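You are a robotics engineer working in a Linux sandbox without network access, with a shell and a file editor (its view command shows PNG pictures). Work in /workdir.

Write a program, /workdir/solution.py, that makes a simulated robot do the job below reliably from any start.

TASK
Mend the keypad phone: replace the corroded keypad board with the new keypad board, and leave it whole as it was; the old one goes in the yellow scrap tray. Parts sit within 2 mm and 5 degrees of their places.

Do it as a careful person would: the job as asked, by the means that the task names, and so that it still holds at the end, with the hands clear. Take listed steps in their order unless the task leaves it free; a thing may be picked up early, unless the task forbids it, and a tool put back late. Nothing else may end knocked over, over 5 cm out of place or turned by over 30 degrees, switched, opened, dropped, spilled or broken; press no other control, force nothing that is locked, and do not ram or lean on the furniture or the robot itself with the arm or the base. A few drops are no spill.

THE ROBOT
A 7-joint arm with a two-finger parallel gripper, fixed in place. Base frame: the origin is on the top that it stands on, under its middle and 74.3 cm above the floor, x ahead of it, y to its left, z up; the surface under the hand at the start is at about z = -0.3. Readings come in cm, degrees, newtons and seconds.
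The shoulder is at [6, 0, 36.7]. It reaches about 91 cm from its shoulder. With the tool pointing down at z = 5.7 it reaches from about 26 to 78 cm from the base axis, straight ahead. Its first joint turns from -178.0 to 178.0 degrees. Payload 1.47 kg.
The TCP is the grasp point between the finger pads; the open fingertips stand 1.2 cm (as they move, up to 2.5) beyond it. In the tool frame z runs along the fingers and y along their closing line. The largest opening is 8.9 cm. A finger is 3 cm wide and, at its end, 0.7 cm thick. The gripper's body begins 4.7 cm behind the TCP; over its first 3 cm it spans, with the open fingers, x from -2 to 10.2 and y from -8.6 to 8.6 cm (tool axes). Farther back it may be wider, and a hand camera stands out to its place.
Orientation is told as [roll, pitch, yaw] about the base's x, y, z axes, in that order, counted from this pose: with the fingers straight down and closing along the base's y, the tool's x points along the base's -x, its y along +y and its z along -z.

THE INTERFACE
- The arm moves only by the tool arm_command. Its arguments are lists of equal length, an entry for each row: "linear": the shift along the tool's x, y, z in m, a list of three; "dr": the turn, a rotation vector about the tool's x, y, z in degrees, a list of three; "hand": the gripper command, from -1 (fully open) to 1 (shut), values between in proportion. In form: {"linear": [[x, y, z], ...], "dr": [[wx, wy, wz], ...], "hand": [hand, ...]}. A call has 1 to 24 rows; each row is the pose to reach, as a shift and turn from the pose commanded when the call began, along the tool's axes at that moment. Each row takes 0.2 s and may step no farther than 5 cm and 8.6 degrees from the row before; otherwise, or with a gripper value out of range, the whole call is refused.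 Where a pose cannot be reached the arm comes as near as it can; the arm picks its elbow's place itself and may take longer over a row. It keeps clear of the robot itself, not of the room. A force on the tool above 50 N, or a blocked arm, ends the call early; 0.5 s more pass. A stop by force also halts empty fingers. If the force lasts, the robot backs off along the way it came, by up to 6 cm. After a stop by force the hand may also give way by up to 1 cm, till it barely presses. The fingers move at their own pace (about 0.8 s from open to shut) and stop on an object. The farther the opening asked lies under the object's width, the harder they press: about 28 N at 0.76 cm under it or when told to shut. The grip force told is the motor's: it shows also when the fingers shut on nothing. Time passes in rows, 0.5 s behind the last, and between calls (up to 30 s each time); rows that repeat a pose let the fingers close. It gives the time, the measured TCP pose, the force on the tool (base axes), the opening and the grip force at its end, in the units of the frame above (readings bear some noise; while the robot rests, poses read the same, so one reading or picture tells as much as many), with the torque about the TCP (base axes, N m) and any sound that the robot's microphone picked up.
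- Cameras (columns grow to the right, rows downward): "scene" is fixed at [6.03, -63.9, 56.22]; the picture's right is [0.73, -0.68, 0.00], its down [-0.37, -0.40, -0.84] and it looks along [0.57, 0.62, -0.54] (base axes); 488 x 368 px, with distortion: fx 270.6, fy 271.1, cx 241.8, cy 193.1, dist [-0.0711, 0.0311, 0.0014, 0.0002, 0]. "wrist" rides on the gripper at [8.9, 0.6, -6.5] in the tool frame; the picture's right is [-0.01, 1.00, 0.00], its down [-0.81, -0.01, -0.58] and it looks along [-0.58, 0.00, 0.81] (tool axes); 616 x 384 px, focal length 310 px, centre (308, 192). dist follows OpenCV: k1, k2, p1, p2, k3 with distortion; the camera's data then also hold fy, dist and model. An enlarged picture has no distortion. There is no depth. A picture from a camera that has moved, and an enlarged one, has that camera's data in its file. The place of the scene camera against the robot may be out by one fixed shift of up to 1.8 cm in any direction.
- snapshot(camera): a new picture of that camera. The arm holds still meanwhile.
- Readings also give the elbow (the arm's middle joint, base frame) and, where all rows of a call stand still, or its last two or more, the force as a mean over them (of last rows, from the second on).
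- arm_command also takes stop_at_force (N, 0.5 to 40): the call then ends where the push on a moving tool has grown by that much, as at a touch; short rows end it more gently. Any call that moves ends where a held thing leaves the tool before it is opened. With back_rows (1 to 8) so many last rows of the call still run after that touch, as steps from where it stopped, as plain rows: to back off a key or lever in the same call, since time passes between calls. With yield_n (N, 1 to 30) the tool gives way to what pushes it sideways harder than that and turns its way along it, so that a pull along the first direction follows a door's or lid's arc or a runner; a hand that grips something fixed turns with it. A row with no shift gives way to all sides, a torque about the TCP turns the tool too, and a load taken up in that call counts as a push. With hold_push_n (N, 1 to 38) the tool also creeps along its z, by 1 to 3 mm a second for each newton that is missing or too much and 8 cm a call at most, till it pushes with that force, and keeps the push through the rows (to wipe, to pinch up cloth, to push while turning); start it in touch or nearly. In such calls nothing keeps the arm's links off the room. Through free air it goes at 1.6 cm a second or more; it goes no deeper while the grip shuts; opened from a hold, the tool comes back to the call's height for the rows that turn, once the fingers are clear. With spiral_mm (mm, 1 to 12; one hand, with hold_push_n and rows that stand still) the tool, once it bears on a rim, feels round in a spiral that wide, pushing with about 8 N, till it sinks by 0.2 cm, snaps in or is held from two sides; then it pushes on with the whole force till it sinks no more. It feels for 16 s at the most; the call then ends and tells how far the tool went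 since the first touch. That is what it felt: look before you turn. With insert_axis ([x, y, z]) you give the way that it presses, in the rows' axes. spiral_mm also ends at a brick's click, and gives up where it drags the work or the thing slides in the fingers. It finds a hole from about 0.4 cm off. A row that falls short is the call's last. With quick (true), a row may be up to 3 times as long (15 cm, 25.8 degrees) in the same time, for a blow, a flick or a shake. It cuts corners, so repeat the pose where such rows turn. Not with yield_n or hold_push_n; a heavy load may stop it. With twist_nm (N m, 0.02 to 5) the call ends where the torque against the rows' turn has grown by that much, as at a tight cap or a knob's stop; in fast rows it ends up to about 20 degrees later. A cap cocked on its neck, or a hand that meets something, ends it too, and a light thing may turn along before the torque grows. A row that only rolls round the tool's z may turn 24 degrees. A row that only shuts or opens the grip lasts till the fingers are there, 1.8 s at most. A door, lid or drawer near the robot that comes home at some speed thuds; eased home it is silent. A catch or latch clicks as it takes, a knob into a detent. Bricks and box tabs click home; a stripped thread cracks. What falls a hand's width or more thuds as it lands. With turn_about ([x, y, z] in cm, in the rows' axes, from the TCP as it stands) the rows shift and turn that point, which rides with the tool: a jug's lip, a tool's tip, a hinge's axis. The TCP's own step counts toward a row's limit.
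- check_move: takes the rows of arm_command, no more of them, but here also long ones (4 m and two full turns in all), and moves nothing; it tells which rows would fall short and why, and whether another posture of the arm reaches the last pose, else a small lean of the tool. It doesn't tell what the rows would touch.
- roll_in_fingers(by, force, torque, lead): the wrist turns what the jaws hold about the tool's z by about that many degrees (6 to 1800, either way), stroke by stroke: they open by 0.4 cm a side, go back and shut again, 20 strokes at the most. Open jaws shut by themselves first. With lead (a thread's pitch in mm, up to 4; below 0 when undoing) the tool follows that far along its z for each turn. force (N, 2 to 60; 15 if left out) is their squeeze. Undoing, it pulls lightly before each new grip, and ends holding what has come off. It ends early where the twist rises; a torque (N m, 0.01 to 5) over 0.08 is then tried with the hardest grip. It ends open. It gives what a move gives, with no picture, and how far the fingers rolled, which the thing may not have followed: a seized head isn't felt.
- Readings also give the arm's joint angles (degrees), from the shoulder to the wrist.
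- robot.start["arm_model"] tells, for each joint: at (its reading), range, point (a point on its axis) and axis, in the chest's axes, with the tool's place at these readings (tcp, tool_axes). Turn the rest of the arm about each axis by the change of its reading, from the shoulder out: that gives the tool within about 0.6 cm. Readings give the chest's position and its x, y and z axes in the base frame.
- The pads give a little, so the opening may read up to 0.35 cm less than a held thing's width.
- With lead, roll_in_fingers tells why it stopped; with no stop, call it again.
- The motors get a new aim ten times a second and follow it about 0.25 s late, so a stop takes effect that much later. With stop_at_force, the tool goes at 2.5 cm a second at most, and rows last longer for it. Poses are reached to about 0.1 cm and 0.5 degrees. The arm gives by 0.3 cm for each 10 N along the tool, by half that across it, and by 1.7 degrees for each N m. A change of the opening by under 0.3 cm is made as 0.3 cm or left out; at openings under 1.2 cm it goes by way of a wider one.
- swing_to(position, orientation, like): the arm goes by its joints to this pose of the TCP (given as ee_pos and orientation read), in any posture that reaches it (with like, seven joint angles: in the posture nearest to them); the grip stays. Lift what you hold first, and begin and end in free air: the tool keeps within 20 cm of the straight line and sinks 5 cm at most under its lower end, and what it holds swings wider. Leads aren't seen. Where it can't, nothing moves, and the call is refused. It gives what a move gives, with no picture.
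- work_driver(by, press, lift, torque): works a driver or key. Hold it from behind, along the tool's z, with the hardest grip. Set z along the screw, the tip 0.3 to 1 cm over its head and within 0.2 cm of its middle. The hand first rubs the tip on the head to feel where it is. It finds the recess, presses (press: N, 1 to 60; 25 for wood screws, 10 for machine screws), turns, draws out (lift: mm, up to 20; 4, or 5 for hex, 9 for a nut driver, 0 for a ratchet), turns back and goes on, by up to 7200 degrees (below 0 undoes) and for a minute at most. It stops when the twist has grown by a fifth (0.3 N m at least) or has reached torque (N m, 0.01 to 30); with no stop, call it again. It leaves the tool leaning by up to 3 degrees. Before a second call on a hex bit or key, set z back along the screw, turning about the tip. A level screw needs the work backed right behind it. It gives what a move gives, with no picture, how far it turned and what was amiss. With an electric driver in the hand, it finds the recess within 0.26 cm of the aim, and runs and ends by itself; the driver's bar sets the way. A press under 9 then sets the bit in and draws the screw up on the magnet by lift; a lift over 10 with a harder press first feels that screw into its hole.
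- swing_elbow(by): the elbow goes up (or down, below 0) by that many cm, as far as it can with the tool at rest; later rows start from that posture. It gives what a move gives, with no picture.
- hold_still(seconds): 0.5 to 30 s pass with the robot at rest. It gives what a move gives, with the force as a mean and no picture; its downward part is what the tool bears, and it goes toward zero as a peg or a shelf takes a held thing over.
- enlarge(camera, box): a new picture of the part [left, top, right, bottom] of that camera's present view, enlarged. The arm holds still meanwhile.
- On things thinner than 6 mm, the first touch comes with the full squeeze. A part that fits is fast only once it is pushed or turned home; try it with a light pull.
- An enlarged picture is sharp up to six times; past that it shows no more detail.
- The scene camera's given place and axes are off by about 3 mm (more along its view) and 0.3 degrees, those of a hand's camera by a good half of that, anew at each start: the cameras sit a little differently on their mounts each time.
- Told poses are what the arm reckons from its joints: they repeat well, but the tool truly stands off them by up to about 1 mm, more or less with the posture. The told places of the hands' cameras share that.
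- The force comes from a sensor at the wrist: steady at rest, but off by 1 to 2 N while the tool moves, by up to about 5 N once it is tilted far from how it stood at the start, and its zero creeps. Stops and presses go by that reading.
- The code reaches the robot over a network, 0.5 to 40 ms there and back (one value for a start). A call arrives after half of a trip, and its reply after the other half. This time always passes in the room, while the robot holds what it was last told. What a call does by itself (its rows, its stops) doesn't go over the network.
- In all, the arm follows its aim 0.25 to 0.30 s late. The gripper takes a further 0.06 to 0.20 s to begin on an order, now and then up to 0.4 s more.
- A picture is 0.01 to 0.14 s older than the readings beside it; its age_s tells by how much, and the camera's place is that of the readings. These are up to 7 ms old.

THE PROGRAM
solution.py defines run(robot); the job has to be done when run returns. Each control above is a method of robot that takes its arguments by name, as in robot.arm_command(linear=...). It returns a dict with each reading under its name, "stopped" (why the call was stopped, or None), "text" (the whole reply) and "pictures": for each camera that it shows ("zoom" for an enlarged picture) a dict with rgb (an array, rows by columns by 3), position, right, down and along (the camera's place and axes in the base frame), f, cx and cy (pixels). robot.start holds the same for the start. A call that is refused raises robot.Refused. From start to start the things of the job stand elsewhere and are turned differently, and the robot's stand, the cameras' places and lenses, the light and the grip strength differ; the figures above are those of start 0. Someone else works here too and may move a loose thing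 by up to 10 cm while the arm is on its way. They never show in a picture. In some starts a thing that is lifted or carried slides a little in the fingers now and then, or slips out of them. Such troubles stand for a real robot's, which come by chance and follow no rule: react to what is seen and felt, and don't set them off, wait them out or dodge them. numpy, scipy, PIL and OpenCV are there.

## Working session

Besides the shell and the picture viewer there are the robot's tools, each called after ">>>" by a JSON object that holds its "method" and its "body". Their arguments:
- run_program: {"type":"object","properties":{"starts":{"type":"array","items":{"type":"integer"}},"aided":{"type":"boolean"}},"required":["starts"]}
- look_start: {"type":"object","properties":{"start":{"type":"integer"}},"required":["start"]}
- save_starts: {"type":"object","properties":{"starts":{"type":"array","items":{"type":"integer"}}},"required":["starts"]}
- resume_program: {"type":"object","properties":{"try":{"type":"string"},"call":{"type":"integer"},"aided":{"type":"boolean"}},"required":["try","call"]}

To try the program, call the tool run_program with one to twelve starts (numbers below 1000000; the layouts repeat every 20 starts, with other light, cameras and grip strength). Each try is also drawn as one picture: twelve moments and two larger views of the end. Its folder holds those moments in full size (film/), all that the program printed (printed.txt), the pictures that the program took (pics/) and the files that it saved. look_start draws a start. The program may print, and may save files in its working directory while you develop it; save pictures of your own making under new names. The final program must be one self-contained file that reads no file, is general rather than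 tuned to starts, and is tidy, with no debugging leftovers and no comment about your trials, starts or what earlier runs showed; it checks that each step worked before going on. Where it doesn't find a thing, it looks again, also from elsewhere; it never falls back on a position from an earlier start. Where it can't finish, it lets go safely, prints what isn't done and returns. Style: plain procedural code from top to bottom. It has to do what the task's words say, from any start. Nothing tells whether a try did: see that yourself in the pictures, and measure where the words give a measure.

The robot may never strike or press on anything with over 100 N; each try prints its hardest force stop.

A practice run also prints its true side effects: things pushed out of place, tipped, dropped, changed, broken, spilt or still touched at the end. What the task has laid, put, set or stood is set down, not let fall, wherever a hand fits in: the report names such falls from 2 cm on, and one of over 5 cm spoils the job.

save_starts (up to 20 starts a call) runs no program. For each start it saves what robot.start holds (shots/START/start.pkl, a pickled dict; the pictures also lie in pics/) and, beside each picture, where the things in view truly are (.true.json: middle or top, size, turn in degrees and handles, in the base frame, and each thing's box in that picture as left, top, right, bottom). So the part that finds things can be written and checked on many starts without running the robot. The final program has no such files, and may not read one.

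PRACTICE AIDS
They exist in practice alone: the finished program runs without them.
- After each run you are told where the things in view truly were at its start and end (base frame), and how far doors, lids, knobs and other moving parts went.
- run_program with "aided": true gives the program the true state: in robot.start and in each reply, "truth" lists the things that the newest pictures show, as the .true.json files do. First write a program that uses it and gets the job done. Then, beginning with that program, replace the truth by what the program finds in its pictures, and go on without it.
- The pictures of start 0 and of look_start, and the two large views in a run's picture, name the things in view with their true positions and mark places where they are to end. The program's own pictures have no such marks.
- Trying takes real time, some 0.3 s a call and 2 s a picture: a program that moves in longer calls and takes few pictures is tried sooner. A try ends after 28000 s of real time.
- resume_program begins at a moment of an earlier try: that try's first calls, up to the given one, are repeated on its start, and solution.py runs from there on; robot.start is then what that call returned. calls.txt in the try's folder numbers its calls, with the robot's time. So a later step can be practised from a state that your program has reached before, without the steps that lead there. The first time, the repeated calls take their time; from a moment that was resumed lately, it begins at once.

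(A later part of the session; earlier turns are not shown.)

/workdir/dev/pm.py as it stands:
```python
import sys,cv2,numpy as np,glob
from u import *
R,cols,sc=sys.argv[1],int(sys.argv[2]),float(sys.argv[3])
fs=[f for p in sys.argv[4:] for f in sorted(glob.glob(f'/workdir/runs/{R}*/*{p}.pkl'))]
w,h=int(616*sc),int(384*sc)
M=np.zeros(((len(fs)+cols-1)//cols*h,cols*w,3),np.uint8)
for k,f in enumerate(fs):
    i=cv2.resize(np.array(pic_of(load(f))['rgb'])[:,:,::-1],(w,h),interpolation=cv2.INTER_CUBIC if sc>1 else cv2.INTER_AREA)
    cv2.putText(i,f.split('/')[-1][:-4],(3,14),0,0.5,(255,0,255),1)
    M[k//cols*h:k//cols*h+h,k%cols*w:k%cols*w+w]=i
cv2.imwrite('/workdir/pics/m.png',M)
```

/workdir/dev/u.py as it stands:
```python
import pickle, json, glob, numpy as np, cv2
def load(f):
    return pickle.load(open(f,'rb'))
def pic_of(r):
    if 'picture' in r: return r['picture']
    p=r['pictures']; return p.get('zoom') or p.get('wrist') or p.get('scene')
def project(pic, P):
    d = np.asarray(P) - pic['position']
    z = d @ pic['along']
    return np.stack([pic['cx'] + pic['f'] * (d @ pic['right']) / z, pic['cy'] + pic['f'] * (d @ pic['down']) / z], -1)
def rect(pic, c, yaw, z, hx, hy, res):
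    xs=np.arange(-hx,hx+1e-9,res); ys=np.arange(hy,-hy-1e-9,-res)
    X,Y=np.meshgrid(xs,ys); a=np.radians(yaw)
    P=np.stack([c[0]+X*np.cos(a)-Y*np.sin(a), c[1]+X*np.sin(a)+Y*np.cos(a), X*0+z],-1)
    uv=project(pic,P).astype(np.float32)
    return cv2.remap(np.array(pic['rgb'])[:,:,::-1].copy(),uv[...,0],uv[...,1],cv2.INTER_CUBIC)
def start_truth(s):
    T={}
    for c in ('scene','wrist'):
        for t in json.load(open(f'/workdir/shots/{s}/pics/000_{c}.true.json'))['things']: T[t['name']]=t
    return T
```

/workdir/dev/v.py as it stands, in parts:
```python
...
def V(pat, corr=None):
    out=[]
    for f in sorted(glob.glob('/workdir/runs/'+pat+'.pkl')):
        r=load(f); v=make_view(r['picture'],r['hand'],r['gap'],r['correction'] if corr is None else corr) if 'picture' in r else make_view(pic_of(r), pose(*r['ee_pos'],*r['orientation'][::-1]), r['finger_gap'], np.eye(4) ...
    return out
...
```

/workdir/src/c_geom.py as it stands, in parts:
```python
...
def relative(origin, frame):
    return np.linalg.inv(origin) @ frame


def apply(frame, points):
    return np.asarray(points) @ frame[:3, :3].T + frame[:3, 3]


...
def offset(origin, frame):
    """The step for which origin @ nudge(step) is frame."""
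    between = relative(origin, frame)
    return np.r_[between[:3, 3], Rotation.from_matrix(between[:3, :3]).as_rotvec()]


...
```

```bash
cd /workdir && cut -c1-200 runs/026_start7/log.txt | grep -v "cal " | sed 's/stopped in row.*//; s/  */ /g'
```

```text
[8|3] hunt phone 0.74 0.89 [ 51.103 11.793 1.8 -131.333] red
[40|11] felt [51.47, 12.54, 5.24] [0.0, -0.2, -131.7] F [-0.1, -0.4, 0.5] gap 3.46 grip 0.1 []
[41|11] CAL [ 50.975 11.95 2.028 -131.617 0.038 -0.065] 1.04589356181474 [-0.091 0.095 -0.107 0.026 -0.061 -0.024] touch -0.24488683684261092
[47|13] hunt spare mat 0.68 0.96 [ 64.362 25.511 0.811 -131.617] None
[51|15] hunt scrap tray 0.91 0.98 [ 34.466 14.993 -0.413 179.735] yellow
[55|17] hunt new board 0.46 0.59 [ 51.05 12.006 0.738 -131.617] red
[57|18] hunt new board 0.44 0.38 [ 68.651 -2.857 0.738 -141.202] None
[59|19] hunt new board 0.44 0.55 [46.952 7.393 0.738 48.383] None
[65|21] hunt new board 0.71 0.9 [ 39.961 -6.361 0.738 -126.824] green
[76|24] measure front shell 3 [ 0.005 -0.015 0.049] 0.81 free [ 0.006 -0.014 0.001 0.047 -0.019 0.191] 0.81
[76|24] TRANSFER front shell 0 [19.035 -8.718 0.973 0.049 -0. 0. ] 0.81
[76|24] TRUE red front shell [51.0, 11.9, 2.3] [11.7, 4.9, 1.0] -132.0 0 [1.8, 2.8]
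[83|24] settled [50.96, 11.93, 4.23] [-0.2, 0.2, -131.8] F [-0.1, -0.1, 0.1] gap 5.97 grip 0.1 []
[83|24] miss [ 0.019 0.017 -0.015 -0.232 0.2 -0.2 ] [9.2, 32.6, 4.8, 128.0, -6.9, 19.6, -28.5]
[84|24] grip [50.95, 11.93, 4.24] [0.0, -0.1, -131.5] F [-0.3, -2.4, 0.5] gap 4.92 grip 24.6 []
[85|24] lift [50.95, 11.93, 4.24] [0.0, 0.0, -131.5] F [3.2, -0.3, -7.5] gap 4.92 grip 24.5 []
[86|24] lift [50.94, 11.92, 4.24] [0.0, 0.0, -131.4] F [6.5, 0.3, -14.8] gap 4.92 grip 23.9 []
[89|25] measure front shell 1 [ 0.019 0.012 -0.092] 0.77 free [-0.004 0.016 0.032 -0.111 0.135 0.212] 0.85
[89|25] up [50.98, 11.97, 5.68] [-0.1, 0.1, -131.7] F [0.0, 0.0, 0.1] gap 4.92 grip 24.4 []
[89|25] TRUE red front shell [51.0, 12.0, 3.7] [11.7, 4.9, 1.0] -132.0 0 [3.2, 4.3]
[94|26] measure front shell 1 [ 0.004 -0.034 -0.011] 0.78 free [ 0.013 -0.031 -0.028 -0.018 0.104 0.246] 0.92
[96|26] hover [ 0.015 -0.025 1.183 -0.254 0.199 -0.1 ] [14.1, 63.2, 5.4, 67.2, -6.2, 49.9, -27.7]
[98|26] down True [70.07, 20.36, 3.28] [-0.1, 0.1, -131.7] F [0.1, -0.2, 0.4] gap 4.92 grip 24.3 []
[98|26] at [ 0.021 -0.033 0.073 -0.254 0.199 -0.1 ]
[110|29] measure front shell 3 [ 0.023 -0.025 0.241] 0.72 free [ 0.013 -0.027 0.023 0.27 0.045 0.109] 0.77
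[110|29] TRANSFER front shell 1 [ 0.023 -0.025 0. 0.241 -0.001 0. ] 0.72
[110|29] TRUE red front shell [70.1, 20.4, 1.3] [11.7, 4.9, 1.0] -131.0 0 [0.8, 1.8]
[119|32] measure keymat 3 [ 0.002 -0.031 -0.067] 0.83 free [ 0.001 -0.031 0.001 -0.05 -0.026 0.136] 0.83
[119|32] TRANSFER keymat 0 [25.377 -0.703 1.517 -0.067 -0. 0. ] 0.83
[119|32] TRUE rubber keymat [49.1, 9.8, 2.6] [4.8, 4.0, 0.5] -132.0 0 [2.3, 2.9]
[125|32] rehearsed 1 3.34 3.33
[128|33] measure display 1 [ 0.008 -0.028 -0.046] 0.84 free [ 0.02 -0.03 -0.038 -0.02 -0.005 0.119] 0.9
[133|33] settled [48.9, 9.65, 4.99] [-0.1, 0.0, -131.7] F [0.2, -0.2, 0.4] gap 4.22 grip 0.0 []
[133|33] miss [ 0.019 0.008 -0.003 -0.016 0. -0.1 ] [6.2, 28.7, 5.4, 133.7, -7.9, 18.0, -29.8]
[134|33] grip [48.91, 9.66, 5.0] [0.0, -0.1, -131.7] F [0.1, -0.2, 0.7] gap 3.37 grip 1.4 []
[135|33] lift [48.87, 9.64, 5.31] [0.0, -0.1, -131.7] F [-0.2, -0.2, 0.2] gap 3.37 grip 1.5 []
[137|34] measure display 1 [ 0.003 0.007 -0.05 ] 0.9 free [ 0.01 0.004 -0.017 -0.039 -0.091 -0.215] 0.91
[138|34] lift [48.86, 9.65, 5.62] [0.0, -0.1, -131.7] F [0.1, -0.1, 0.3] gap 3.37 grip 1.4 []
[140|35] measure display 1 [-0.001 -0. -0.004] 0.89 free [ 0.008 -0.004 -0.026 0.012 -0.04 -0.243] 0.91
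[143|36] measure keymat 1 [0.081 0.039 0.033] 0.71 free [ 0.084 0.037 0.008 0.01 -0.801 -0.187] 0.77
[143|36] up [48.86, 9.66, 6.48] [0.0, -0.1, -131.7] F [-0.1, -0.2, -0.1] gap 3.37 grip 0.7 []
[143|36] TRUE rubber keymat [49.0, 9.8, 4.1] [4.8, 4.0, 0.5] -132.0 0 [3.8, 4.4]
[148|37] measure keymat 1 [-0.009 -0.055 -0.209] 0.72 free [ 0.036 -0.054 -0.047 -0.153 -0.985 0.016] 0.76
[153|37] hover [-0.002 -0.001 0.407 -0.243 -0. 0. ] [20.9, 62.5, 6.2, 69.6, -7.5, 48.4, -19.5]
[155|37] down True [66.35, 28.21, 3.47] [0.0, -0.1, -131.7] F [-0.3, -0.1, 0.5] gap 3.37 grip 0.7 []
[155|37] at [-0.036 0.022 0.037 -0.243 -0. 0. ]
[167|40] measure keymat 3 [-0.07 0.04 0.079] 0.9 free [-0.07 0.04 -0.001 0.064 0.017 -0.07 ] 0.9
[167|40] TRANSFER keymat 1 [-0.07 0.04 -0. 0.079 0. -0. ] 0.9
[167|40] TRUE rubber keymat [66.5, 28.3, 1.1] [4.8, 4.0, 0.5] -132.0 0 [0.8, 1.4]
[176|43] measure dome sheet 3 [ 0.024 -0.037 -0.097] 0.68 free [ 0.011 -0.041 0.026 -0.095 0.426 -0.08 ] 0.71
[176|43] TRANSFER dome sheet 0 [18.461 -0.709 1.412 -0.097 0. 0. ] 0.68
[176|43] TRUE white dome sheet [49.0, 9.8, 2.3] [4.8, 4.0, 0.1] -132.0 0 [2.2, 2.3]
[182|43] rehearsed 1 3.934 3.93
[185|44] measure display 1 [-0.004 0.002 -0.041] 0.9 free [ 0.001 0. -0.014 -0.007 -0.075 0.027] 0.9
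[194|44] settled [49.01, 9.8, 4.54] [0.0, -0.1, -131.5] F [0.1, -0.2, 0.5] gap 4.65 grip 0.1 []
[194|44] miss [ 0.012 -0.005 0.02 0.214 -0.1 -0. ] [6.2, 29.7, 5.4, 133.1, -9.1, 17.7, -28.8]
[195|44] grip [49.05, 9.82, 4.6] [0.0, -0.1, -131.5] F [0.8, -0.1, 2.3] gap 3.96 grip 0.4 []
[196|44] lift [49.07, 9.81, 4.85] [0.0, -0.1, -131.5] F [0.0, -0.2, 0.3] gap 3.93 grip 1.1 []
[198|45] measure display 1 [ 0.041 -0.053 0.054] 0.87 free [ 0.045 -0.054 -0.012 0.095 -0.069 0.185] 0.89
[199|45] lift [49.03, 9.8, 5.15] [0.0, -0.1, -131.5] F [0.0, -0.3, 0.4] gap 3.93 grip 0.8 []
[201|46] measure display 1 [ 0.039 -0.065 0.058] 0.89 free [ 0.042 -0.066 -0.01 0.096 0.104 0.114] 0.91
[204|47] measure dome sheet 1 [0.127 0.009 1.09 ] 0.4 free [ 0. 0.003 0.152 0.291 -0.002 -2.142] 0.63
[204|47] up [49.02, 9.79, 6.03] [0.0, -0.1, -131.5] F [0.3, -0.2, 0.4] gap 3.93 grip 0.0 []
[204|47] TRUE white dome sheet [49.0, 9.8, 3.9] [4.8, 4.0, 0.1] -131.0 2 [3.7, 4.0]
[209|48] measure dome sheet 1 [0.025 0.026 0.09 ] 0.65 free [ 0.023 0.027 0.001 0.072 -0.333 -0.18 ] 0.66
[214|48] hover [-0. -0.031 0.544 0.088 0.296 -0.241] [18.4, 50.7, 5.2, 93.4, -9.8, 35.4, -18.6]
[216|48] down False [61.74, 23.26, 2.74] [1.9, 0.3, -131.7] F [-0.2, -0.3, 0.6] gap 3.93 grip 0.1 []
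[216|48] at [-0.007 -0.023 -0.336 0.088 0.296 -0.241]
[228|51] measure dome sheet 3 [-0.118 0.448 -2.407] 0.72 free [-0.13 0.446 0.019 -2.444 0.228 -0.537] 0.75
[228|51] TRANSFER dome sheet 1 [-0.118 0.448 0. -2.407 0. -0. ] 0.72
[228|51] TRUE white dome sheet [62.2, 22.9, 0.9] [4.8, 4.0, 0.1] -134.0 0 [0.8, 0.9]
[237|54] measure display 3 [ 0.039 -0.057 0.044] 0.87 free [ 0.042 -0.056 -0.005 0.004 0.183 -0.101] 0.88
[237|54] TRANSFER display 0 [19.53 6.891 1.412 0.044 0. -0. ] 0.87
[237|54] TRUE small display [52.3, 13.5, 2.4] [4.4, 3.6, 0.4] -132.0 0 [2.2, 2.6]
[241|55] measure old board 1 [ 0.094 -0.063 -0.018] 0.68 free [ 0.069 -0.065 0.024 0.001 -0.003 -0.033] 0.71
[245|55] settled [52.29, 13.55, 4.74] [-0.2, 0.2, -131.8] F [-0.3, -0.2, 0.5] gap 4.32 grip 0.1 []
[245|55] miss [-0.017 -0.022 0.002 -0.227 0.2 -0.2 ] [8.7, 33.7, 6.7, 124.3, -9.1, 22.3, -25.5]
[246|55] grip [52.32, 13.54, 4.73] [-0.1, 0.2, -131.3] F [-0.1, -0.2, 0.6] gap 3.56 grip 17.5 []
[247|55] lift [52.27, 13.54, 5.08] [-0.1, 0.2, -131.3] F [0.0, 0.0, 0.7] gap 3.56 grip 17.6 []
[249|56] measure old board 1 [-0.067 0.03 -0.01 ] 0.69 free [-0.038 0.031 -0.019 -0.015 0.022 -0.001] 0.69
[250|56] lift [52.25, 13.5, 5.37] [-0.1, 0.2, -131.3] F [0.0, -0.2, 0.4] gap 3.56 grip 18.1 []
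[252|57] measure old board 1 [-0.032 0.01 -0.001] 0.66 free [-0.027 0.01 -0.002 0.007 0.055 0.051] 0.67
[255|58] measure display 1 [-0.016 0.03 0.388] 0.9 free [-0.024 0.031 0.009 0.413 0.217 0.13 ] 0.93
[255|58] up [52.23, 13.49, 6.21] [-0.1, 0.2, -131.3] F [-0.2, 0.1, 0.4] gap 3.56 grip 17.2 []
[255|58] TRUE small display [52.3, 13.5, 3.9] [4.4, 3.6, 0.4] -131.0 0 [3.7, 4.1]
[260|59] measure display 1 [ 0.001 -0.023 -0.036] 0.82 free [ 0.045 -0.022 -0.037 -0.05 0.186 0.013] 0.94
[266|59] hover [ 0.017 -0.008 0.322 -0.103 0.001 -0.1 ] [26.1, 55.8, 6.3, 83.1, -7.6, 41.3, -12.8]
[268|59] down True [60.14, 32.7, 3.34] [-0.1, 0.2, -131.8] F [-0.1, -0.2, 0.7] gap 3.56 grip 18.1 []
[268|59] at [-0.038 0.023 0.022 -0.103 0.001 -0.1 ]
[280|62] measure display 3 [-0.012 -0.02 -0.053] 0.72 free [-0.027 -0.018 0.026 -0.135 0.425 -0.07 ] 0.78
[280|62] TRANSFER display 1 [-0.012 -0.02 0. -0.053 0. -0. ] 0.72
[280|62] TRUE small display [60.2, 32.7, 1.0] [4.4, 3.6, 0.4] -132.0 0 [0.8, 1.2]
[289|65] measure earpiece 3 [ 0.011 -0.051 0.35 ] 0.81 free [-0.001 -0.051 -0.003 -0.108 2.973 -0.225] 0.86
[289|65] TRANSFER earpiece 0 [13.263 3.946 2.212 0.35 0. -0. ] 0.81
[289|65] TRUE oblong earpiece [54.2, 15.6, 2.4] [0.7, 1.5, 0.4] -132.0 0 [2.2, 2.6]
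[293|66] measure old board 1 [ 0.045 -0.058 -0.039] 0.55 free [-0.018 -0.061 0.029 -0.028 -0.034 0.124] 0.56
[301|66] settled [53.71, 15.11, 5.14] [-0.1, -11.2, -131.2] F [0.0, -0.3, 0.7] gap 2.08 grip 0.1 []
[301|66] miss [-0.009 -0.007 -0.005 0.065 -0.2 -0.087] [16.1, 39.1, 3.3, 109.9, -11.6, 41.4, -20.6]
[302|66] grip [53.69, 15.12, 5.14] [0.3, -10.9, -131.2] F [0.0, -0.3, 0.6] gap 1.45 grip 2.9 []
[303|66] lift [53.71, 15.12, 5.48] [0.3, -10.9, -131.3] F [-0.1, -0.3, 0.6] gap 1.45 grip 3.6 []
[305|67] measure old board 1 [0.09 0.036 0.045] 0.51 free [-0.026 0.029 0.054 0.124 -0.048 -0.146] 0.56
[306|67] lift [53.68, 15.12, 5.78] [0.3, -10.9, -131.3] F [0.0, -0.3, 0.6] gap 1.45 grip 3.3 []
[308|68] measure old board 1 [-0.006 0.019 0.151] 0.53 free [-0.04 0.019 0.017 0.186 -0.046 0.133] 0.55
[311|69] measure earpiece 1 [-0.039 -0.031 0.093] 0.93 free [ 0.055 -0.027 -0.084 0.048 0.593 0.031] 0.97
[311|69] up [53.68, 15.1, 6.65] [0.3, -10.9, -131.3] F [0.1, -0.1, 0.7] gap 1.45 grip 3.7 []
[311|69] TRUE oblong earpiece [54.2, 15.6, 3.9] [0.7, 1.5, 0.4] -131.0 0 [3.7, 4.1]
[315|70] measure earpiece 1 [ 0.009 0.008 -0.048] 0.9 free [ 0.126 0.014 -0.103 -0.147 0.746 0.098] 0.97
[318|70] hover [ 0.009 -0.019 0.282 -0.205 0. -0. ] [24.9, 58.0, 5.1, 77.6, -10.2, 55.0, -13.7]
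[320|70] down True [59.5, 27.64, 3.04] [0.3, -10.9, -131.8] F [0.0, -0.4, 0.7] gap 1.45 grip 3.7 []
[320|70] at [ 0.002 -0.026 0.162 -0.205 0. -0. ]
[323|71] measure earpiece 1 [ 0.028 -0.019 -0.302] 0.85 free [ 0.091 -0.017 -0.048 -0.257 -1.996 -0.056] 0.91
[324|71] hover [ 0.007 0.014 0.323 -0.007 0.1 -0.001] [24.8, 58.0, 5.2, 77.7, -10.4, 55.0, -14.1]
[326|71] down True [59.58, 27.63, 3.13] [0.3, -10.7, -131.3] F [0.0, 0.0, 3.6] gap 1.29 grip 0.2 []
[326|71] at [-0.037 0.023 0.266 -0.007 0.3 -0.002]
[329|72] measure earpiece 1 [-0.142 0.032 0.206] 0.87 free [ 0.003 0.036 -0.128 0.1 0.872 -0.137] 0.97
[333|72] hover [ 0.062 0.013 0.343 -0.301 0.1 -0. ] [24.7, 57.7, 5.1, 78.2, -10.2, 54.8, -13.7]
[335|72] down True [59.43, 27.51, 3.06] [0.3, -10.9, -131.8] F [0.2, -0.6, 0.9] gap 1.45 grip 3.5 []
[335|72] at [ 0.041 0.021 0.183 -0.301 0.1 -0. ]
[338|73] measure earpiece 1 [-0.008 -0.06 -0.083] 0.92 free [ 0.127 -0.053 -0.114 -0.005 -0.111 0.02 ] 0.96
[351|73] hover [-0.042 -0.006 0.353 0.116 0.1 -0. ] [24.7, 57.8, 5.2, 78.0, -10.4, 54.9, -14.1]
[353|73] down True [59.56, 27.56, 3.06] [0.3, -10.8, -131.3] F [0.1, -0.3, 1.4] gap 1.45 grip 3.1 []
[353|73] at [-0.088 0.01 0.175 0.116 0.2 -0.001]
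[356|74] measure earpiece 1 [-0.009 0.036 0.284] 0.86 free [ 0.175 0.044 -0.157 0.029 0.531 -0.006] 0.97
[368|74] hover [ 0.018 0.066 0.336 0.019 -0.4 0.097] [24.9, 58.3, 5.1, 77.1, -10.4, 55.9, -13.6]
[370|74] down True [59.58, 27.53, 3.15] [0.3, -11.4, -131.7] F [-0.1, 0.0, 2.7] gap 1.29 grip 0.1 []
[370|74] at [-0.078 0.088 0.278 0. -0.3 -0. ]
[373|75] measure earpiece 1 [-0.352 0.1 -3.815] 0.67 free [ 0.116 0.079 -0.425 -1.399 1.732 -0.663] 0.96
[376|75] hover [ 0.018 -0.078 0.278 0.065 -0.206 -0.085] [24.7, 57.3, 5.5, 79.1, -11.6, 54.6, -16.5]
[378|75] down True [59.14, 27.31, 3.04] [0.2, -11.4, -127.8] F [0.2, -0.1, 0.9] gap 1.45 grip 3.8 []
[378|75] at [ 0.044 -0.086 0.136 0.065 -0.306 -0.078]
[391|78] measure earpiece 3 [ 0.192 -0.149 3.198] 0.68 free [ 0.169 -0.136 0.053 3.193 -1.285 0.417] 0.73
[391|78] TRANSFER earpiece 1 [ 0.192 -0.149 0. 3.198 0. -0. ] 0.68
[391|78] TRUE oblong earpiece [59.8, 28.1, 0.3] [0.7, 1.5, 0.4] -128.0 0 [0.1, 0.5]
[400|81] measure old board 3 [ 0.04 -0.045 -0.014] 0.71 free [ 0.034 -0.046 0.016 -0.009 0.089 -0.405] 0.72
[400|81] TRANSFER old board 0 [-16.462 2.968 2.11 48.634 0. -0. ] 0.71
[400|81] TRUE new keypad board [39.9, -6.3, 1.0] [10.9, 4.2, 0.5] -127.0 0 [0.7, 1.2]
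[400|81] TRUE circuit board mat [42.9, -8.5, 0.2] [14.3, 14.8, 1.1] -127.0 0 [-0.4, 0.7]
[400|81] TRUE charging board [80.3, 44.0, 1.0] [2.0, 2.4, 0.3] -132.0 0 [0.8, 1.1]
[400|81] TRUE corroded keypad board [51.0, 12.0, 2.4] [10.9, 4.2, 0.5] -132.0 0 [2.1, 2.6]
[405|81] settled [50.92, 11.94, 4.32] [0.1, -0.1, -131.7] F [0.1, -0.2, 0.6] gap 4.92 grip 0.0 []
[405|81] miss [ 0.003 0.011 0.007 -0.069 -0.1 0.1 ] [7.6, 32.5, 6.2, 128.0, -10.1, 20.0, -26.0]
[406|81] grip [50.93, 11.94, 4.33] [0.1, -0.1, -131.7] F [-0.1, -0.5, 0.9] gap 4.16 grip 17.9 []
[407|81] lift [50.9, 11.92, 4.65] [0.1, -0.1, -131.7] F [0.1, -0.1, 0.7] gap 4.16 grip 17.9 []
[408|81] lift [50.94, 11.94, 4.97] [0.1, -0.1, -131.7] F [0.0, -0.6, 0.5] gap 4.16 grip 17.8 []
[411|82] measure old board 1 [-0.079 0.021 0.028] 0.71 free [-0.041 0.023 -0.026 0.025 0.095 0.095] 0.72
[411|82] up [50.93, 11.94, 5.8] [0.1, -0.1, -131.7] F [0.2, -0.4, 0.7] gap 4.16 grip 18.2 []
[411|82] TRUE new keypad board [39.9, -6.3, 1.0] [10.9, 4.2, 0.5] -127.0 0 [0.7, 1.2]
[411|82] TRUE circuit board mat [42.9, -8.5, 0.2] [14.3, 14.8, 1.1] -127.0 0 [-0.4, 0.7]
[411|82] TRUE charging board [80.3, 44.0, 1.0] [2.0, 2.4, 0.3] -132.0 0 [0.8, 1.1]
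[411|82] TRUE corroded keypad board [51.0, 12.0, 3.8] [10.9, 4.2, 0.5] -132.0 0 [3.6, 4.1]
[416|83] measure old board 1 [ 0.022 0.026 -0.002] 0.67 free [ 0.054 0.026 -0.014 -0.004 0.162 0.036] 0.69
[418|83] hover [-0.002 0.012 0.63 0.06 0.001 -0.1 ] [28.6, 22.9, -0.1, 156.2, 2.7, 0.9, 26.1]
[420|83] down True [34.49, 14.99, 2.41] [0.0, 0.1, 179.7] F [0.1, -0.5, 0.9] gap 4.16 grip 17.9 []
[420|83] at [-0.066 0.021 0.19 0.06 0.101 -0.1 ]
[432|86] measure old board 3 [-0.031 0.008 0.083] 0.62 free [-0.073 0.008 0.053 0.071 -0.06 0.358] 0.69
[432|86] TRANSFER old board 1 [-0.031 0.008 0. 0.083 -0. 0. ] 0.62
[432|86] TRUE new keypad board [39.9, -6.3, 1.0] [10.9, 4.2, 0.5] -127.0 0 [0.7, 1.2]
[432|86] TRUE circuit board mat [42.9, -8.5, 0.2] [14.3, 14.8, 1.1] -127.0 0 [-0.4, 0.7]
[432|86] TRUE charging board [80.3, 44.0, 1.0] [2.0, 2.4, 0.3] -132.0 0 [0.8, 1.1]
[432|86] TRUE corroded keypad board [34.6, 15.0, 0.3] [10.9, 4.2, 0.5] 180.0 0 [0.0, 0.5]
[441|89] measure new board 3 [ 0.005 -0.069 0.125] 0.75 free [-0.006 -0.073 0.024 0.185 0.215 -0.156] 0.78
[441|89] TRANSFER new board 0 [21.015 3.858 -1.36 4.917 0. 0. ] 0.75
[441|89] TRUE new keypad board [39.9, -6.3, 1.0] [10.9, 4.2, 0.5] -127.0 0 [0.7, 1.2]
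[441|89] TRUE circuit board mat [42.9, -8.5, 0.2] [14.3, 14.8, 1.1] -127.0 0 [-0.4, 0.7]
[441|89] TRUE charging board [80.3, 44.0, 1.0] [2.0, 2.4, 0.3] -132.0 0 [0.8, 1.1]
[441|89] TRUE corroded keypad board [34.6, 15.0, 0.3] [10.9, 4.2, 0.5] 180.0 0 [0.0, 0.5]
[447|89] settled [39.91, -6.33, 2.95] [-0.1, 0.1, -126.6] F [0.0, -0.6, 0.6] gap 4.88 grip 0.0 []
[447|89] miss [ 0.001 0.01 -0.003 0.1 0.1 -0.1 ] [-17.1, 24.4, 3.1, 151.5, -15.1, 4.3, -52.6]
[448|89] grip [39.89, -6.33, 2.94] [-0.1, 0.1, -126.6] F [-0.1, -0.6, 0.9] gap 4.16 grip 17.7 []
[449|89] lift [39.91, -6.3, 3.32] [-0.1, 0.1, -126.6] F [0.2, -0.8, 0.5] gap 4.16 grip 18.3 []
[450|89] lift [39.87, -6.32, 3.65] [-0.1, 0.1, -126.6] F [0.0, -0.7, 0.5] gap 4.16 grip 18.0 []
[453|90] measure new board 1 [-0.029 -0.037 0.063] 0.8 free [ 0.008 -0.036 -0.036 0.072 -0.03 0.265] 0.87
[453|90] up [39.88, -6.32, 4.48] [-0.1, 0.1, -126.6] F [0.0, -0.5, 0.7] gap 4.16 grip 18.1 []
[453|90] TRUE new keypad board [39.9, -6.3, 2.5] [10.9, 4.2, 0.5] -127.0 0 [2.3, 2.8]
[453|90] TRUE circuit board mat [42.9, -8.5, 0.2] [14.3, 14.8, 1.1] -127.0 0 [-0.4, 0.7]
[453|90] TRUE charging board [80.3, 44.0, 1.0] [2.0, 2.4, 0.3] -132.0 0 [0.8, 1.1]
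[453|90] TRUE corroded keypad board [34.6, 15.0, 0.3] [10.9, 4.2, 0.5] 180.0 0 [0.0, 0.5]
[458|91] measure new board 1 [0.053 0.02 0.069] 0.8 free [ 0.083 0.021 -0.018 0.073 0.077 0.22 ] 0.82
[463|91] hover [ 0.002 -0. 0.601 -0.152 0.402 0.001] [5.1, 31.7, 8.4, 128.4, -11.8, 20.2, -24.9]
[465|91] down True [50.98, 11.95, 4.34] [-0.1, 0.5, -131.8] F [0.1, -0.5, 1.2] gap 4.16 grip 18.2 []
[465|91] at [-0.04 0.017 0.071 -0.152 0.402 0.001]
[477|94] measure new board 3 [ 0.007 0.01 -0.23 ] 0.71 free [-0.005 0.009 0.02 -0.223 0.039 0.171] 0.72
[477|94] TRANSFER new board 1 [ 0.007 0.01 0. -0.23 -0. -0. ] 0.71
[477|94] TRUE new keypad board [51.0, 12.0, 2.4] [10.9, 4.2, 0.5] -132.0 0 [2.1, 2.6]
[477|94] TRUE circuit board mat [42.9, -8.5, 0.2] [14.3, 14.8, 1.1] -127.0 0 [-0.4, 0.7]
[477|94] TRUE charging board [80.3, 44.0, 1.0] [2.0, 2.4, 0.3] -132.0 0 [0.8, 1.1]
[477|94] TRUE corroded keypad board [34.6, 15.0, 0.3] [10.9, 4.2, 0.5] 180.0 0 [0.0, 0.5]
[486|97] measure earpiece 3 [ 0.003 0.007 -0.071] 0.73 free [-0.06 0.003 0.079 -0.103 2.553 -0.145] 0.82
[486|97] TRANSFER earpiece 0 [-13.047 -4.222 -2.212 3.357 0. 0. ] 0.73
[486|97] TRUE oblong earpiece [59.8, 28.1, 0.3] [0.7, 1.5, 0.4] -128.0 0 [0.1, 0.5]
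[503|97] settled [59.33, 27.57, 2.93] [0.1, -11.0, -128.5] F [0.1, -0.5, 1.0] gap 2.08 grip 0.1 []
[503|97] miss [ 0.011 -0.026 -0.007 -0.01 -0. 0.098] [23.2, 58.1, 7.5, 78.3, -13.3, 54.7, -15.0]
[504|97] grip [59.33, 27.56, 2.92] [-0.3, -10.6, -128.5] F [0.3, -0.7, 1.0] gap 1.45 grip 15.3 []
[505|97] lift [59.4, 27.55, 3.24] [-0.3, -10.6, -128.5] F [0.1, -0.4, 1.0] gap 1.45 grip 15.1 []
[506|97] lift [59.37, 27.54, 3.55] [-0.3, -10.6, -128.5] F [0.3, -0.4, 0.9] gap 1.45 grip 15.0 []
[509|98] measure earpiece 1 [ 0.086 -0.027 0.181] 0.96 free [-0.001 -0.03 0.073 0.17 0.517 0.009] 0.98
[509|98] up [59.38, 27.54, 4.35] [-0.3, -10.6, -128.5] F [0.4, -0.5, 1.0] gap 1.45 grip 15.3 []
[509|98] TRUE oblong earpiece [59.9, 28.1, 1.8] [0.7, 1.5, 0.4] -128.0 0 [1.6, 1.9]
[514|99] measure earpiece 1 [-0.033 -0.027 -0.214] 0.96 free [-0.038 -0.028 0.002 -0.131 0.566 -0.006] 0.97
[529|99] hover [-0.016 0.011 0.33 0.124 0.2 -0. ] [13.1, 38.7, 6.2, 110.4, -13.5, 41.1, -19.1]
[531|99] down True [53.83, 15.04, 5.11] [-0.3, -10.4, -131.7] F [0.1, -0.4, 1.9] gap 1.45 grip 15.7 []
[531|99] at [-0.036 0.033 -0.01 0.124 0.2 -0. ]
[542|102] measure earpiece 3 [-0.078 0.003 -0.335] 0.55 free [-0.132 0.005 0.013 0.037 9.138 0.279] 0.79
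[542|102] TRANSFER earpiece 1 [-0.078 0.003 0. -0.335 0. -0. ] 0.55
[542|102] TRUE oblong earpiece [54.3, 15.7, 2.5] [0.7, 1.5, 0.4] -132.0 11 [2.2, 2.7]
[551|105] measure display 3 [0.002 0.017 0.056] 0.77 free [ 0.014 0.011 -0.025 -0.015 0.035 0.053] 0.81
[551|105] TRANSFER display 0 [-19.48 -7.047 -1.412 0.233 0.001 0. ] 0.77
[551|105] TRUE small display [60.2, 32.7, 1.0] [4.4, 3.6, 0.4] -132.0 0 [0.8, 1.2]
[561|105] settled [60.1, 32.7, 3.32] [0.2, -0.2, -131.9] F [-0.1, -0.1, 0.7] gap 4.39 grip 0.0 []
[561|105] miss [ 0.019 -0.009 -0.006 -0.286 -0.2 0.2 ] [24.3, 56.6, 8.8, 82.4, -11.4, 41.9, -10.3]
[562|105] grip [60.1, 32.7, 3.32] [0.2, -0.2, -131.9] F [0.0, 0.0, 1.0] gap 3.56 grip 18.6 []
[563|105] lift [60.1, 32.69, 3.6] [0.2, -0.2, -131.9] F [0.2, 0.2, 0.9] gap 3.56 grip 17.8 []
[564|105] lift [60.1, 32.71, 3.98] [0.2, -0.2, -131.9] F [0.2, 0.2, 0.7] gap 3.56 grip 17.8 []
[567|106] measure display 1 [ 0.002 -0. -0.136] 0.93 free [ 0.006 -0.001 -0.005 -0.18 0.046 -0.195] 0.94
[567|106] up [60.11, 32.71, 4.76] [0.2, -0.2, -131.9] F [0.3, -0.2, 0.8] gap 3.56 grip 18.0 []
[567|106] TRUE small display [60.2, 32.7, 2.5] [4.4, 3.6, 0.4] -132.0 0 [2.3, 2.7]
[572|107] measure display 1 [0.022 0.01 0.026] 0.93 free [ 0.025 0.01 -0.004 -0.024 0.043 -0.168] 0.94
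[579|107] hover [ 0.019 -0.009 0.378 0.123 0.101 0. ] [7.0, 33.4, 8.3, 124.2, -12.2, 23.2, -22.8]
[581|107] down True [52.32, 13.5, 4.7] [0.2, -0.2, -131.9] F [0.5, 0.0, 1.0] gap 3.56 grip 17.4 []
[581|107] at [ 0.019 -0.009 -0.022 0.123 0.101 0. ]
[593|110] measure display 3 [-0.014 -0.052 -0.048] 0.81 free [-0.016 -0.053 0.007 -0.018 0.378 -0.099] 0.84
[593|110] TRANSFER display 1 [-0.014 -0.052 0. -0.048 0. 0. ] 0.81
[593|110] TRUE small display [52.4, 13.5, 2.4] [4.4, 3.6, 0.4] -132.0 0 [2.2, 2.6]
[602|113] measure dome sheet 3 [-0.005 -0.015 0.007] 0.74 free [-0.01 -0.014 0.015 0.007 0.404 -0.023] 0.76
[602|113] TRANSFER dome sheet 0 [-18.573 1.032 -1.412 -2.17 0.001 -0. ] 0.74
[602|113] TRUE white dome sheet [62.2, 22.9, 0.9] [4.8, 4.0, 0.1] -134.0 0 [0.8, 0.9]
[608|113] rehearsed 1 3.934 3.93
[615|113] settled [62.22, 22.92, 3.09] [0.1, 0.1, -134.1] F [0.1, 0.2, 0.7] gap 4.65 grip 0.0 []
[615|113] miss [ 0.015 0.016 -0.018 -0.083 0.1 0.1 ] [14.9, 52.5, 8.4, 91.0, -11.1, 37.1, -17.0]
[616|113] grip [62.21, 22.92, 3.05] [0.1, 0.1, -134.1] F [-0.1, 0.5, 0.7] gap 3.96 grip 0.8 []
[617|113] lift [62.19, 22.92, 3.42] [0.1, 0.2, -134.2] F [0.4, 0.0, 0.9] gap 3.96 grip 0.1 []
[618|113] lift [62.22, 22.91, 3.74] [0.1, 0.2, -134.2] F [0.2, 0.0, 0.8] gap 3.96 grip 0.6 []
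[621|114] measure dome sheet 1 [ 0.076 -0.005 -0.01 ] 0.67 free [ 0.025 -0.006 0.06 -0.074 -0.367 -0.336] 0.78
[621|114] up [62.2, 22.89, 4.6] [0.1, 0.2, -134.2] F [0.1, -0.1, 0.8] gap 3.96 grip 0.2 []
[621|114] TRUE white dome sheet [62.2, 22.9, 2.5] [4.8, 4.0, 0.1] -134.0 0 [2.4, 2.6]
[626|115] measure dome sheet 1 [ 0.079 0.029 -0.05 ] 0.59 free [-0.014 0.029 0.098 0.072 -0.411 -0.014] 0.79
[635|115] hover [-0.011 -0.002 0.558 0.27 0.101 -0. ] [2.9, 29.1, 8.3, 133.2, -12.9, 18.3, -25.9]
[637|115] down True [49.15, 9.9, 4.63] [0.1, 0.2, -131.6] F [0.3, 0.0, 1.0] gap 3.96 grip 0.3 []
[637|115] at [-0.017 0.02 0.158 0.27 0.101 -0. ]
[649|118] measure dome sheet 3 [-0.114 -0.113 0.303] 0.38 free [-0.191 -0.103 0.177 -0.138 4.93 -0.215] 0.81
[649|118] TRANSFER dome sheet 1 [-0.191 -0.103 0.177 -0.138 4.93 -0.215] 0.81
[649|118] TRUE white dome sheet [49.1, 10.0, 2.5] [4.8, 4.0, 0.1] -132.0 5 [2.2, 2.7]
[658|118] rehearsed 2 3.934 3.93
[665|118] settled [48.98, 9.88, 4.66] [-0.3, 4.6, -132.2] F [0.6, -0.1, 0.5] gap 4.59 grip 0.0 []
[665|118] miss [-0.015 -0.02 0. -0.216 -0.328 -0.066] [-0.7, 29.3, 10.6, 136.2, -10.0, 11.7, -29.6]
[666|118] grip [49.03, 9.87, 4.71] [-0.2, 4.6, -132.1] F [1.6, -0.9, 2.6] gap 3.96 grip 1.0 []
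[667|118] lift [49.0, 9.8, 4.98] [-0.3, 4.6, -132.2] F [0.4, 0.2, 0.6] gap 3.93 grip 0.4 []
[668|118] lift [49.02, 9.8, 5.29] [-0.3, 4.6, -132.2] F [0.4, 0.2, 0.7] gap 3.93 grip 0.2 []
[671|119] measure dome sheet 1 [0.169 0.047 1.324] 0.34 free [ 0.067 0.03 0.149 0.323 -0.844 -2.721] 0.52
[671|119] up [49.03, 9.82, 6.15] [-0.3, 4.6, -132.2] F [0.4, 0.2, 0.5] gap 3.93 grip 0.0 []
[671|119] TRUE white dome sheet [49.1, 9.9, 4.1] [4.8, 4.0, 0.1] -132.0 6 [3.7, 4.5]
[674|120] measure dome sheet 1 [-0.024 -0. -0.578] 0.61 free [-0.02 0. -0.007 -0.429 -0.081 0.156] 0.61
[684|120] hover [-0.013 0.023 0.511 -0.119 0.259 0.153] [8.0, 28.6, 3.7, 135.0, -15.1, 14.6, -22.3]
[686|120] down True [49.04, 9.88, 4.71] [3.0, 0.6, -131.9] F [0.4, -0.1, 1.1] gap 3.93 grip 0.8 []
[686|120] at [-0.024 0.024 0.361 -0.119 0.159 0.153]
[689|121] measure dome sheet 1 [-0.005 0.018 0.094] 0.48 free [-0.007 0.017 0.028 0.477 1.98 -0.337] 0.54
[689|121] LOST
[699|124] measure dome sheet 3 [-0.118 -0.014 0.221] 0.34 free [-0.063 -0.002 -0.119 0.252 -0.498 -0.111] 0.44
[699|124] TRANSFER dome sheet 2 [-0.022 -0.025 -0.119 0.133 -0.497 -0.111] 0.44
[699|124] TRUE white dome sheet [49.0, 9.7, 5.8] [4.8, 4.0, 0.1] -132.0 4 [5.4, 6.1]
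```

```bash
cd /workdir && python dev/pm.py 026 3 0.85 047_dome_sheet_pick 048_dome_sheet_put 051_dome_sheet_insp 114_dome_sheet_pick 115_dome_sheet_put 118_dome_sheet_insp 069_earpiece_pick 098_earpiece_pick 099_earpiece_put 100_earpiece_insp 101_earpiece_insp 102_earpiece_insp
```

```text
(no output)
```

View /workdir/pics/m.png

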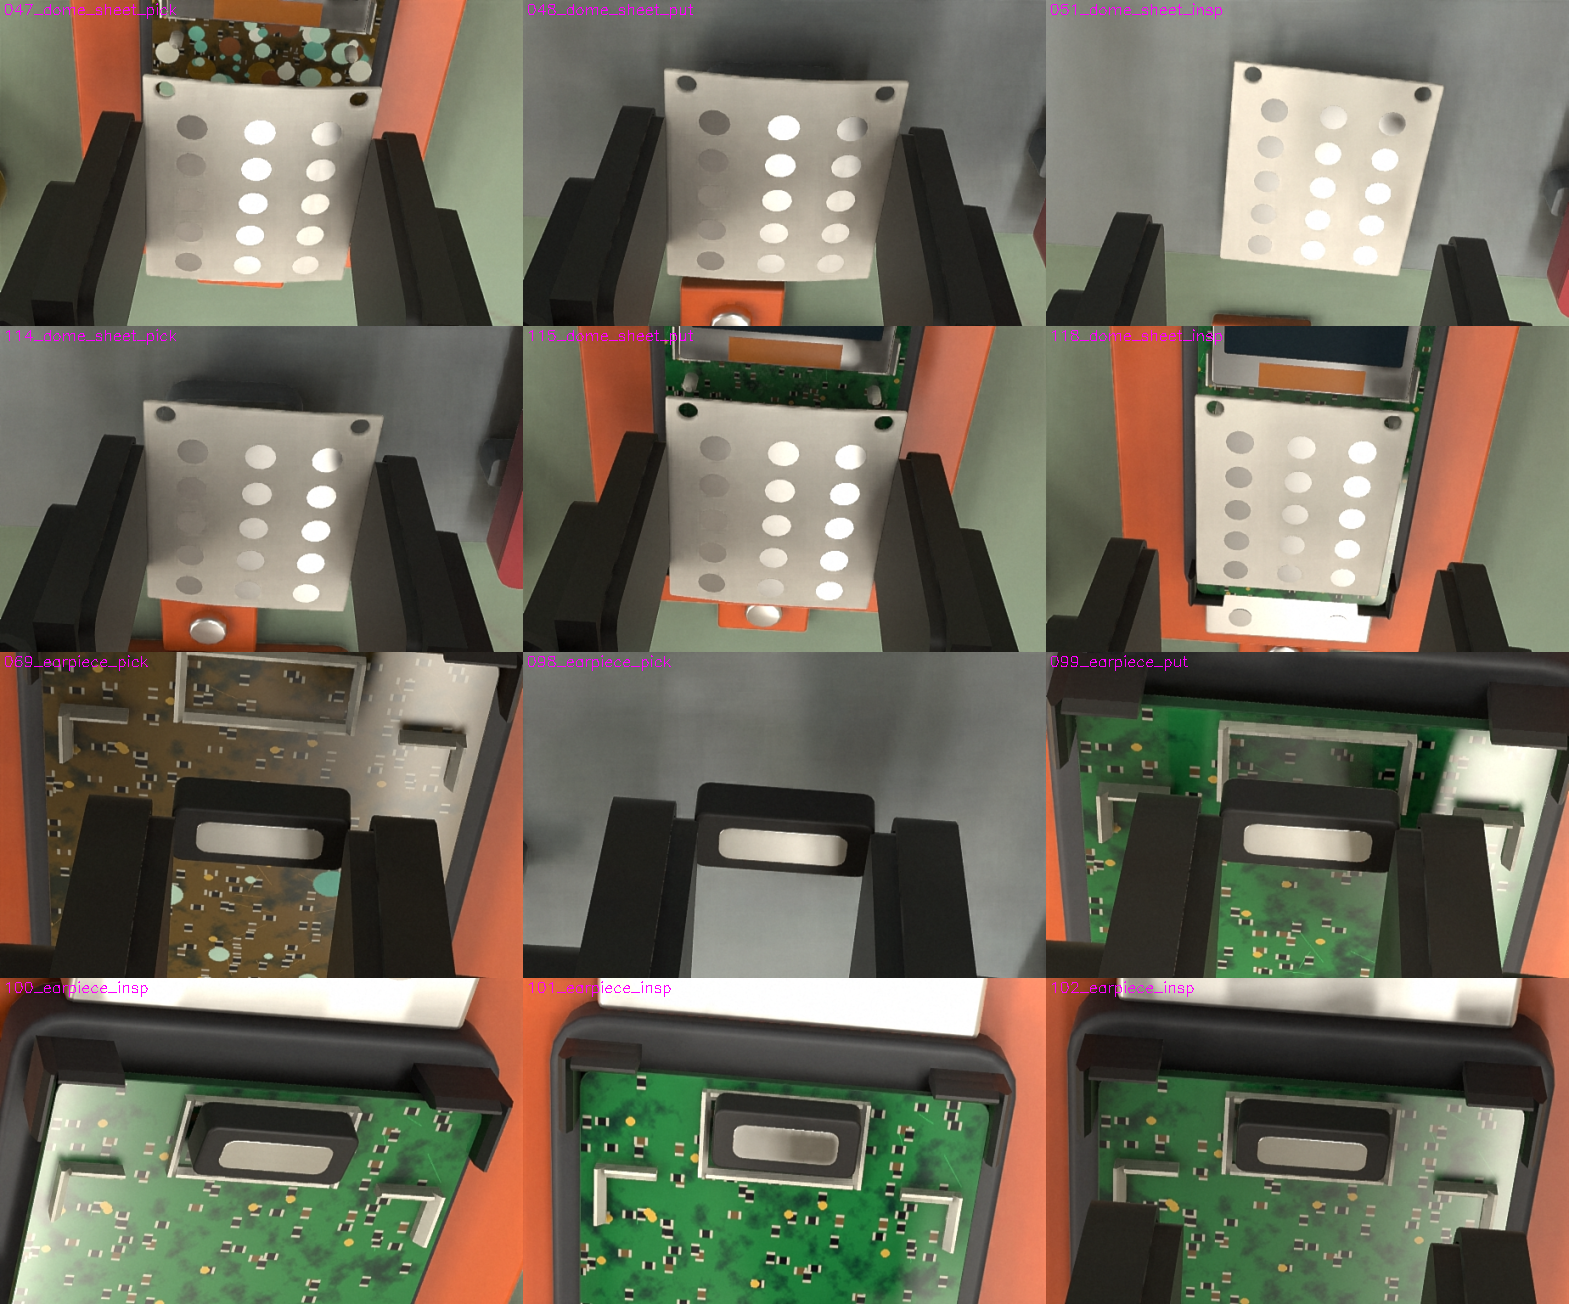

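```bash
cd /workdir
cat > dev/t_cam.py <<'E'
from v import *
vs=V('026_start7/*')
R=[relative(v['hand'],v['told']) for v in vs]
D=np.array([offset(R[30],r) for r in R]); D[:,3:]=np.degrees(D[:,3:])
print('std',D.std(0)); 
tip=np.array([apply(np.linalg.inv(r),[0,0,-2.4]) for r in R]); print('tip in cam std',tip.std(0))
p=vs[30]['r']['picture']; print({k:v for k,v in p.items() if k!='rgb'})
for i in range(22,34): print(vs[i]['name'],D[i], tip[i]-tip.mean(0))
E
cd dev && python t_cam.py
```

```text
std [0.017 0.016 0.014 0.032 0.025 0.03 ]
tip in cam std [0.016 0.015 0.014]
{'position': array([52.04, 13.41, 14.85]), 'right': array([ 0.803, -0.596, -0.006]), 'down': array([-0.509, -0.691,  0.514]), 'along': array([-0.31 , -0.41 , -0.858]), 'f': 654.7, 'cx': 302.3, 'cy': 328.9, 'age_s': 0.107}
023_front_shell_insp [ 0.006  0.     0.022  0.037  0.044 -0.04 ] [-0.006 -0.002 -0.012]
024_front_shell_insp [ 0.015 -0.     0.009  0.052 -0.004  0.046] [-0.001  0.003 -0.   ]
025_front_shell_pick [-0.     0.005 -0.009  0.009  0.047  0.009] [ 0.002 -0.012  0.019]
026_front_shell_put [-0.016  0.01   0.006  0.001  0.065  0.025] [ 0.014 -0.018  0.005]
027_front_shell_insp [ 0.038 -0.019  0.    -0.    -0.012  0.011] [-0.024  0.01   0.012]
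028_front_shell_insp [ 0.02   0.019 -0.012  0.011 -0.011  0.02 ] [-0.005 -0.025  0.023]
029_front_shell_insp [ 0.    -0.01   0.017 -0.002 -0.009 -0.006] [ 0.013  0.001 -0.005]
030_keymat_insp [ 0.014 -0.008  0.018 -0.007  0.015  0.01 ] [-0.006 -0.002 -0.006]
031_keymat_insp [ 0. -0.  0. -0. -0.  0.] [ 0.011 -0.009  0.012]
032_keymat_insp [ 0.004 -0.029 -0.006 -0.004 -0.011 -0.005] [0.009 0.019 0.018]
033_keymat_pick [ 0.008 -0.021  0.023 -0.008  0.01   0.014] [ 0.002  0.01  -0.011]
034_keymat_pick [ 0.008 -0.014  0.002  0.059  0.012  0.054] [0.003 0.018 0.006]
```

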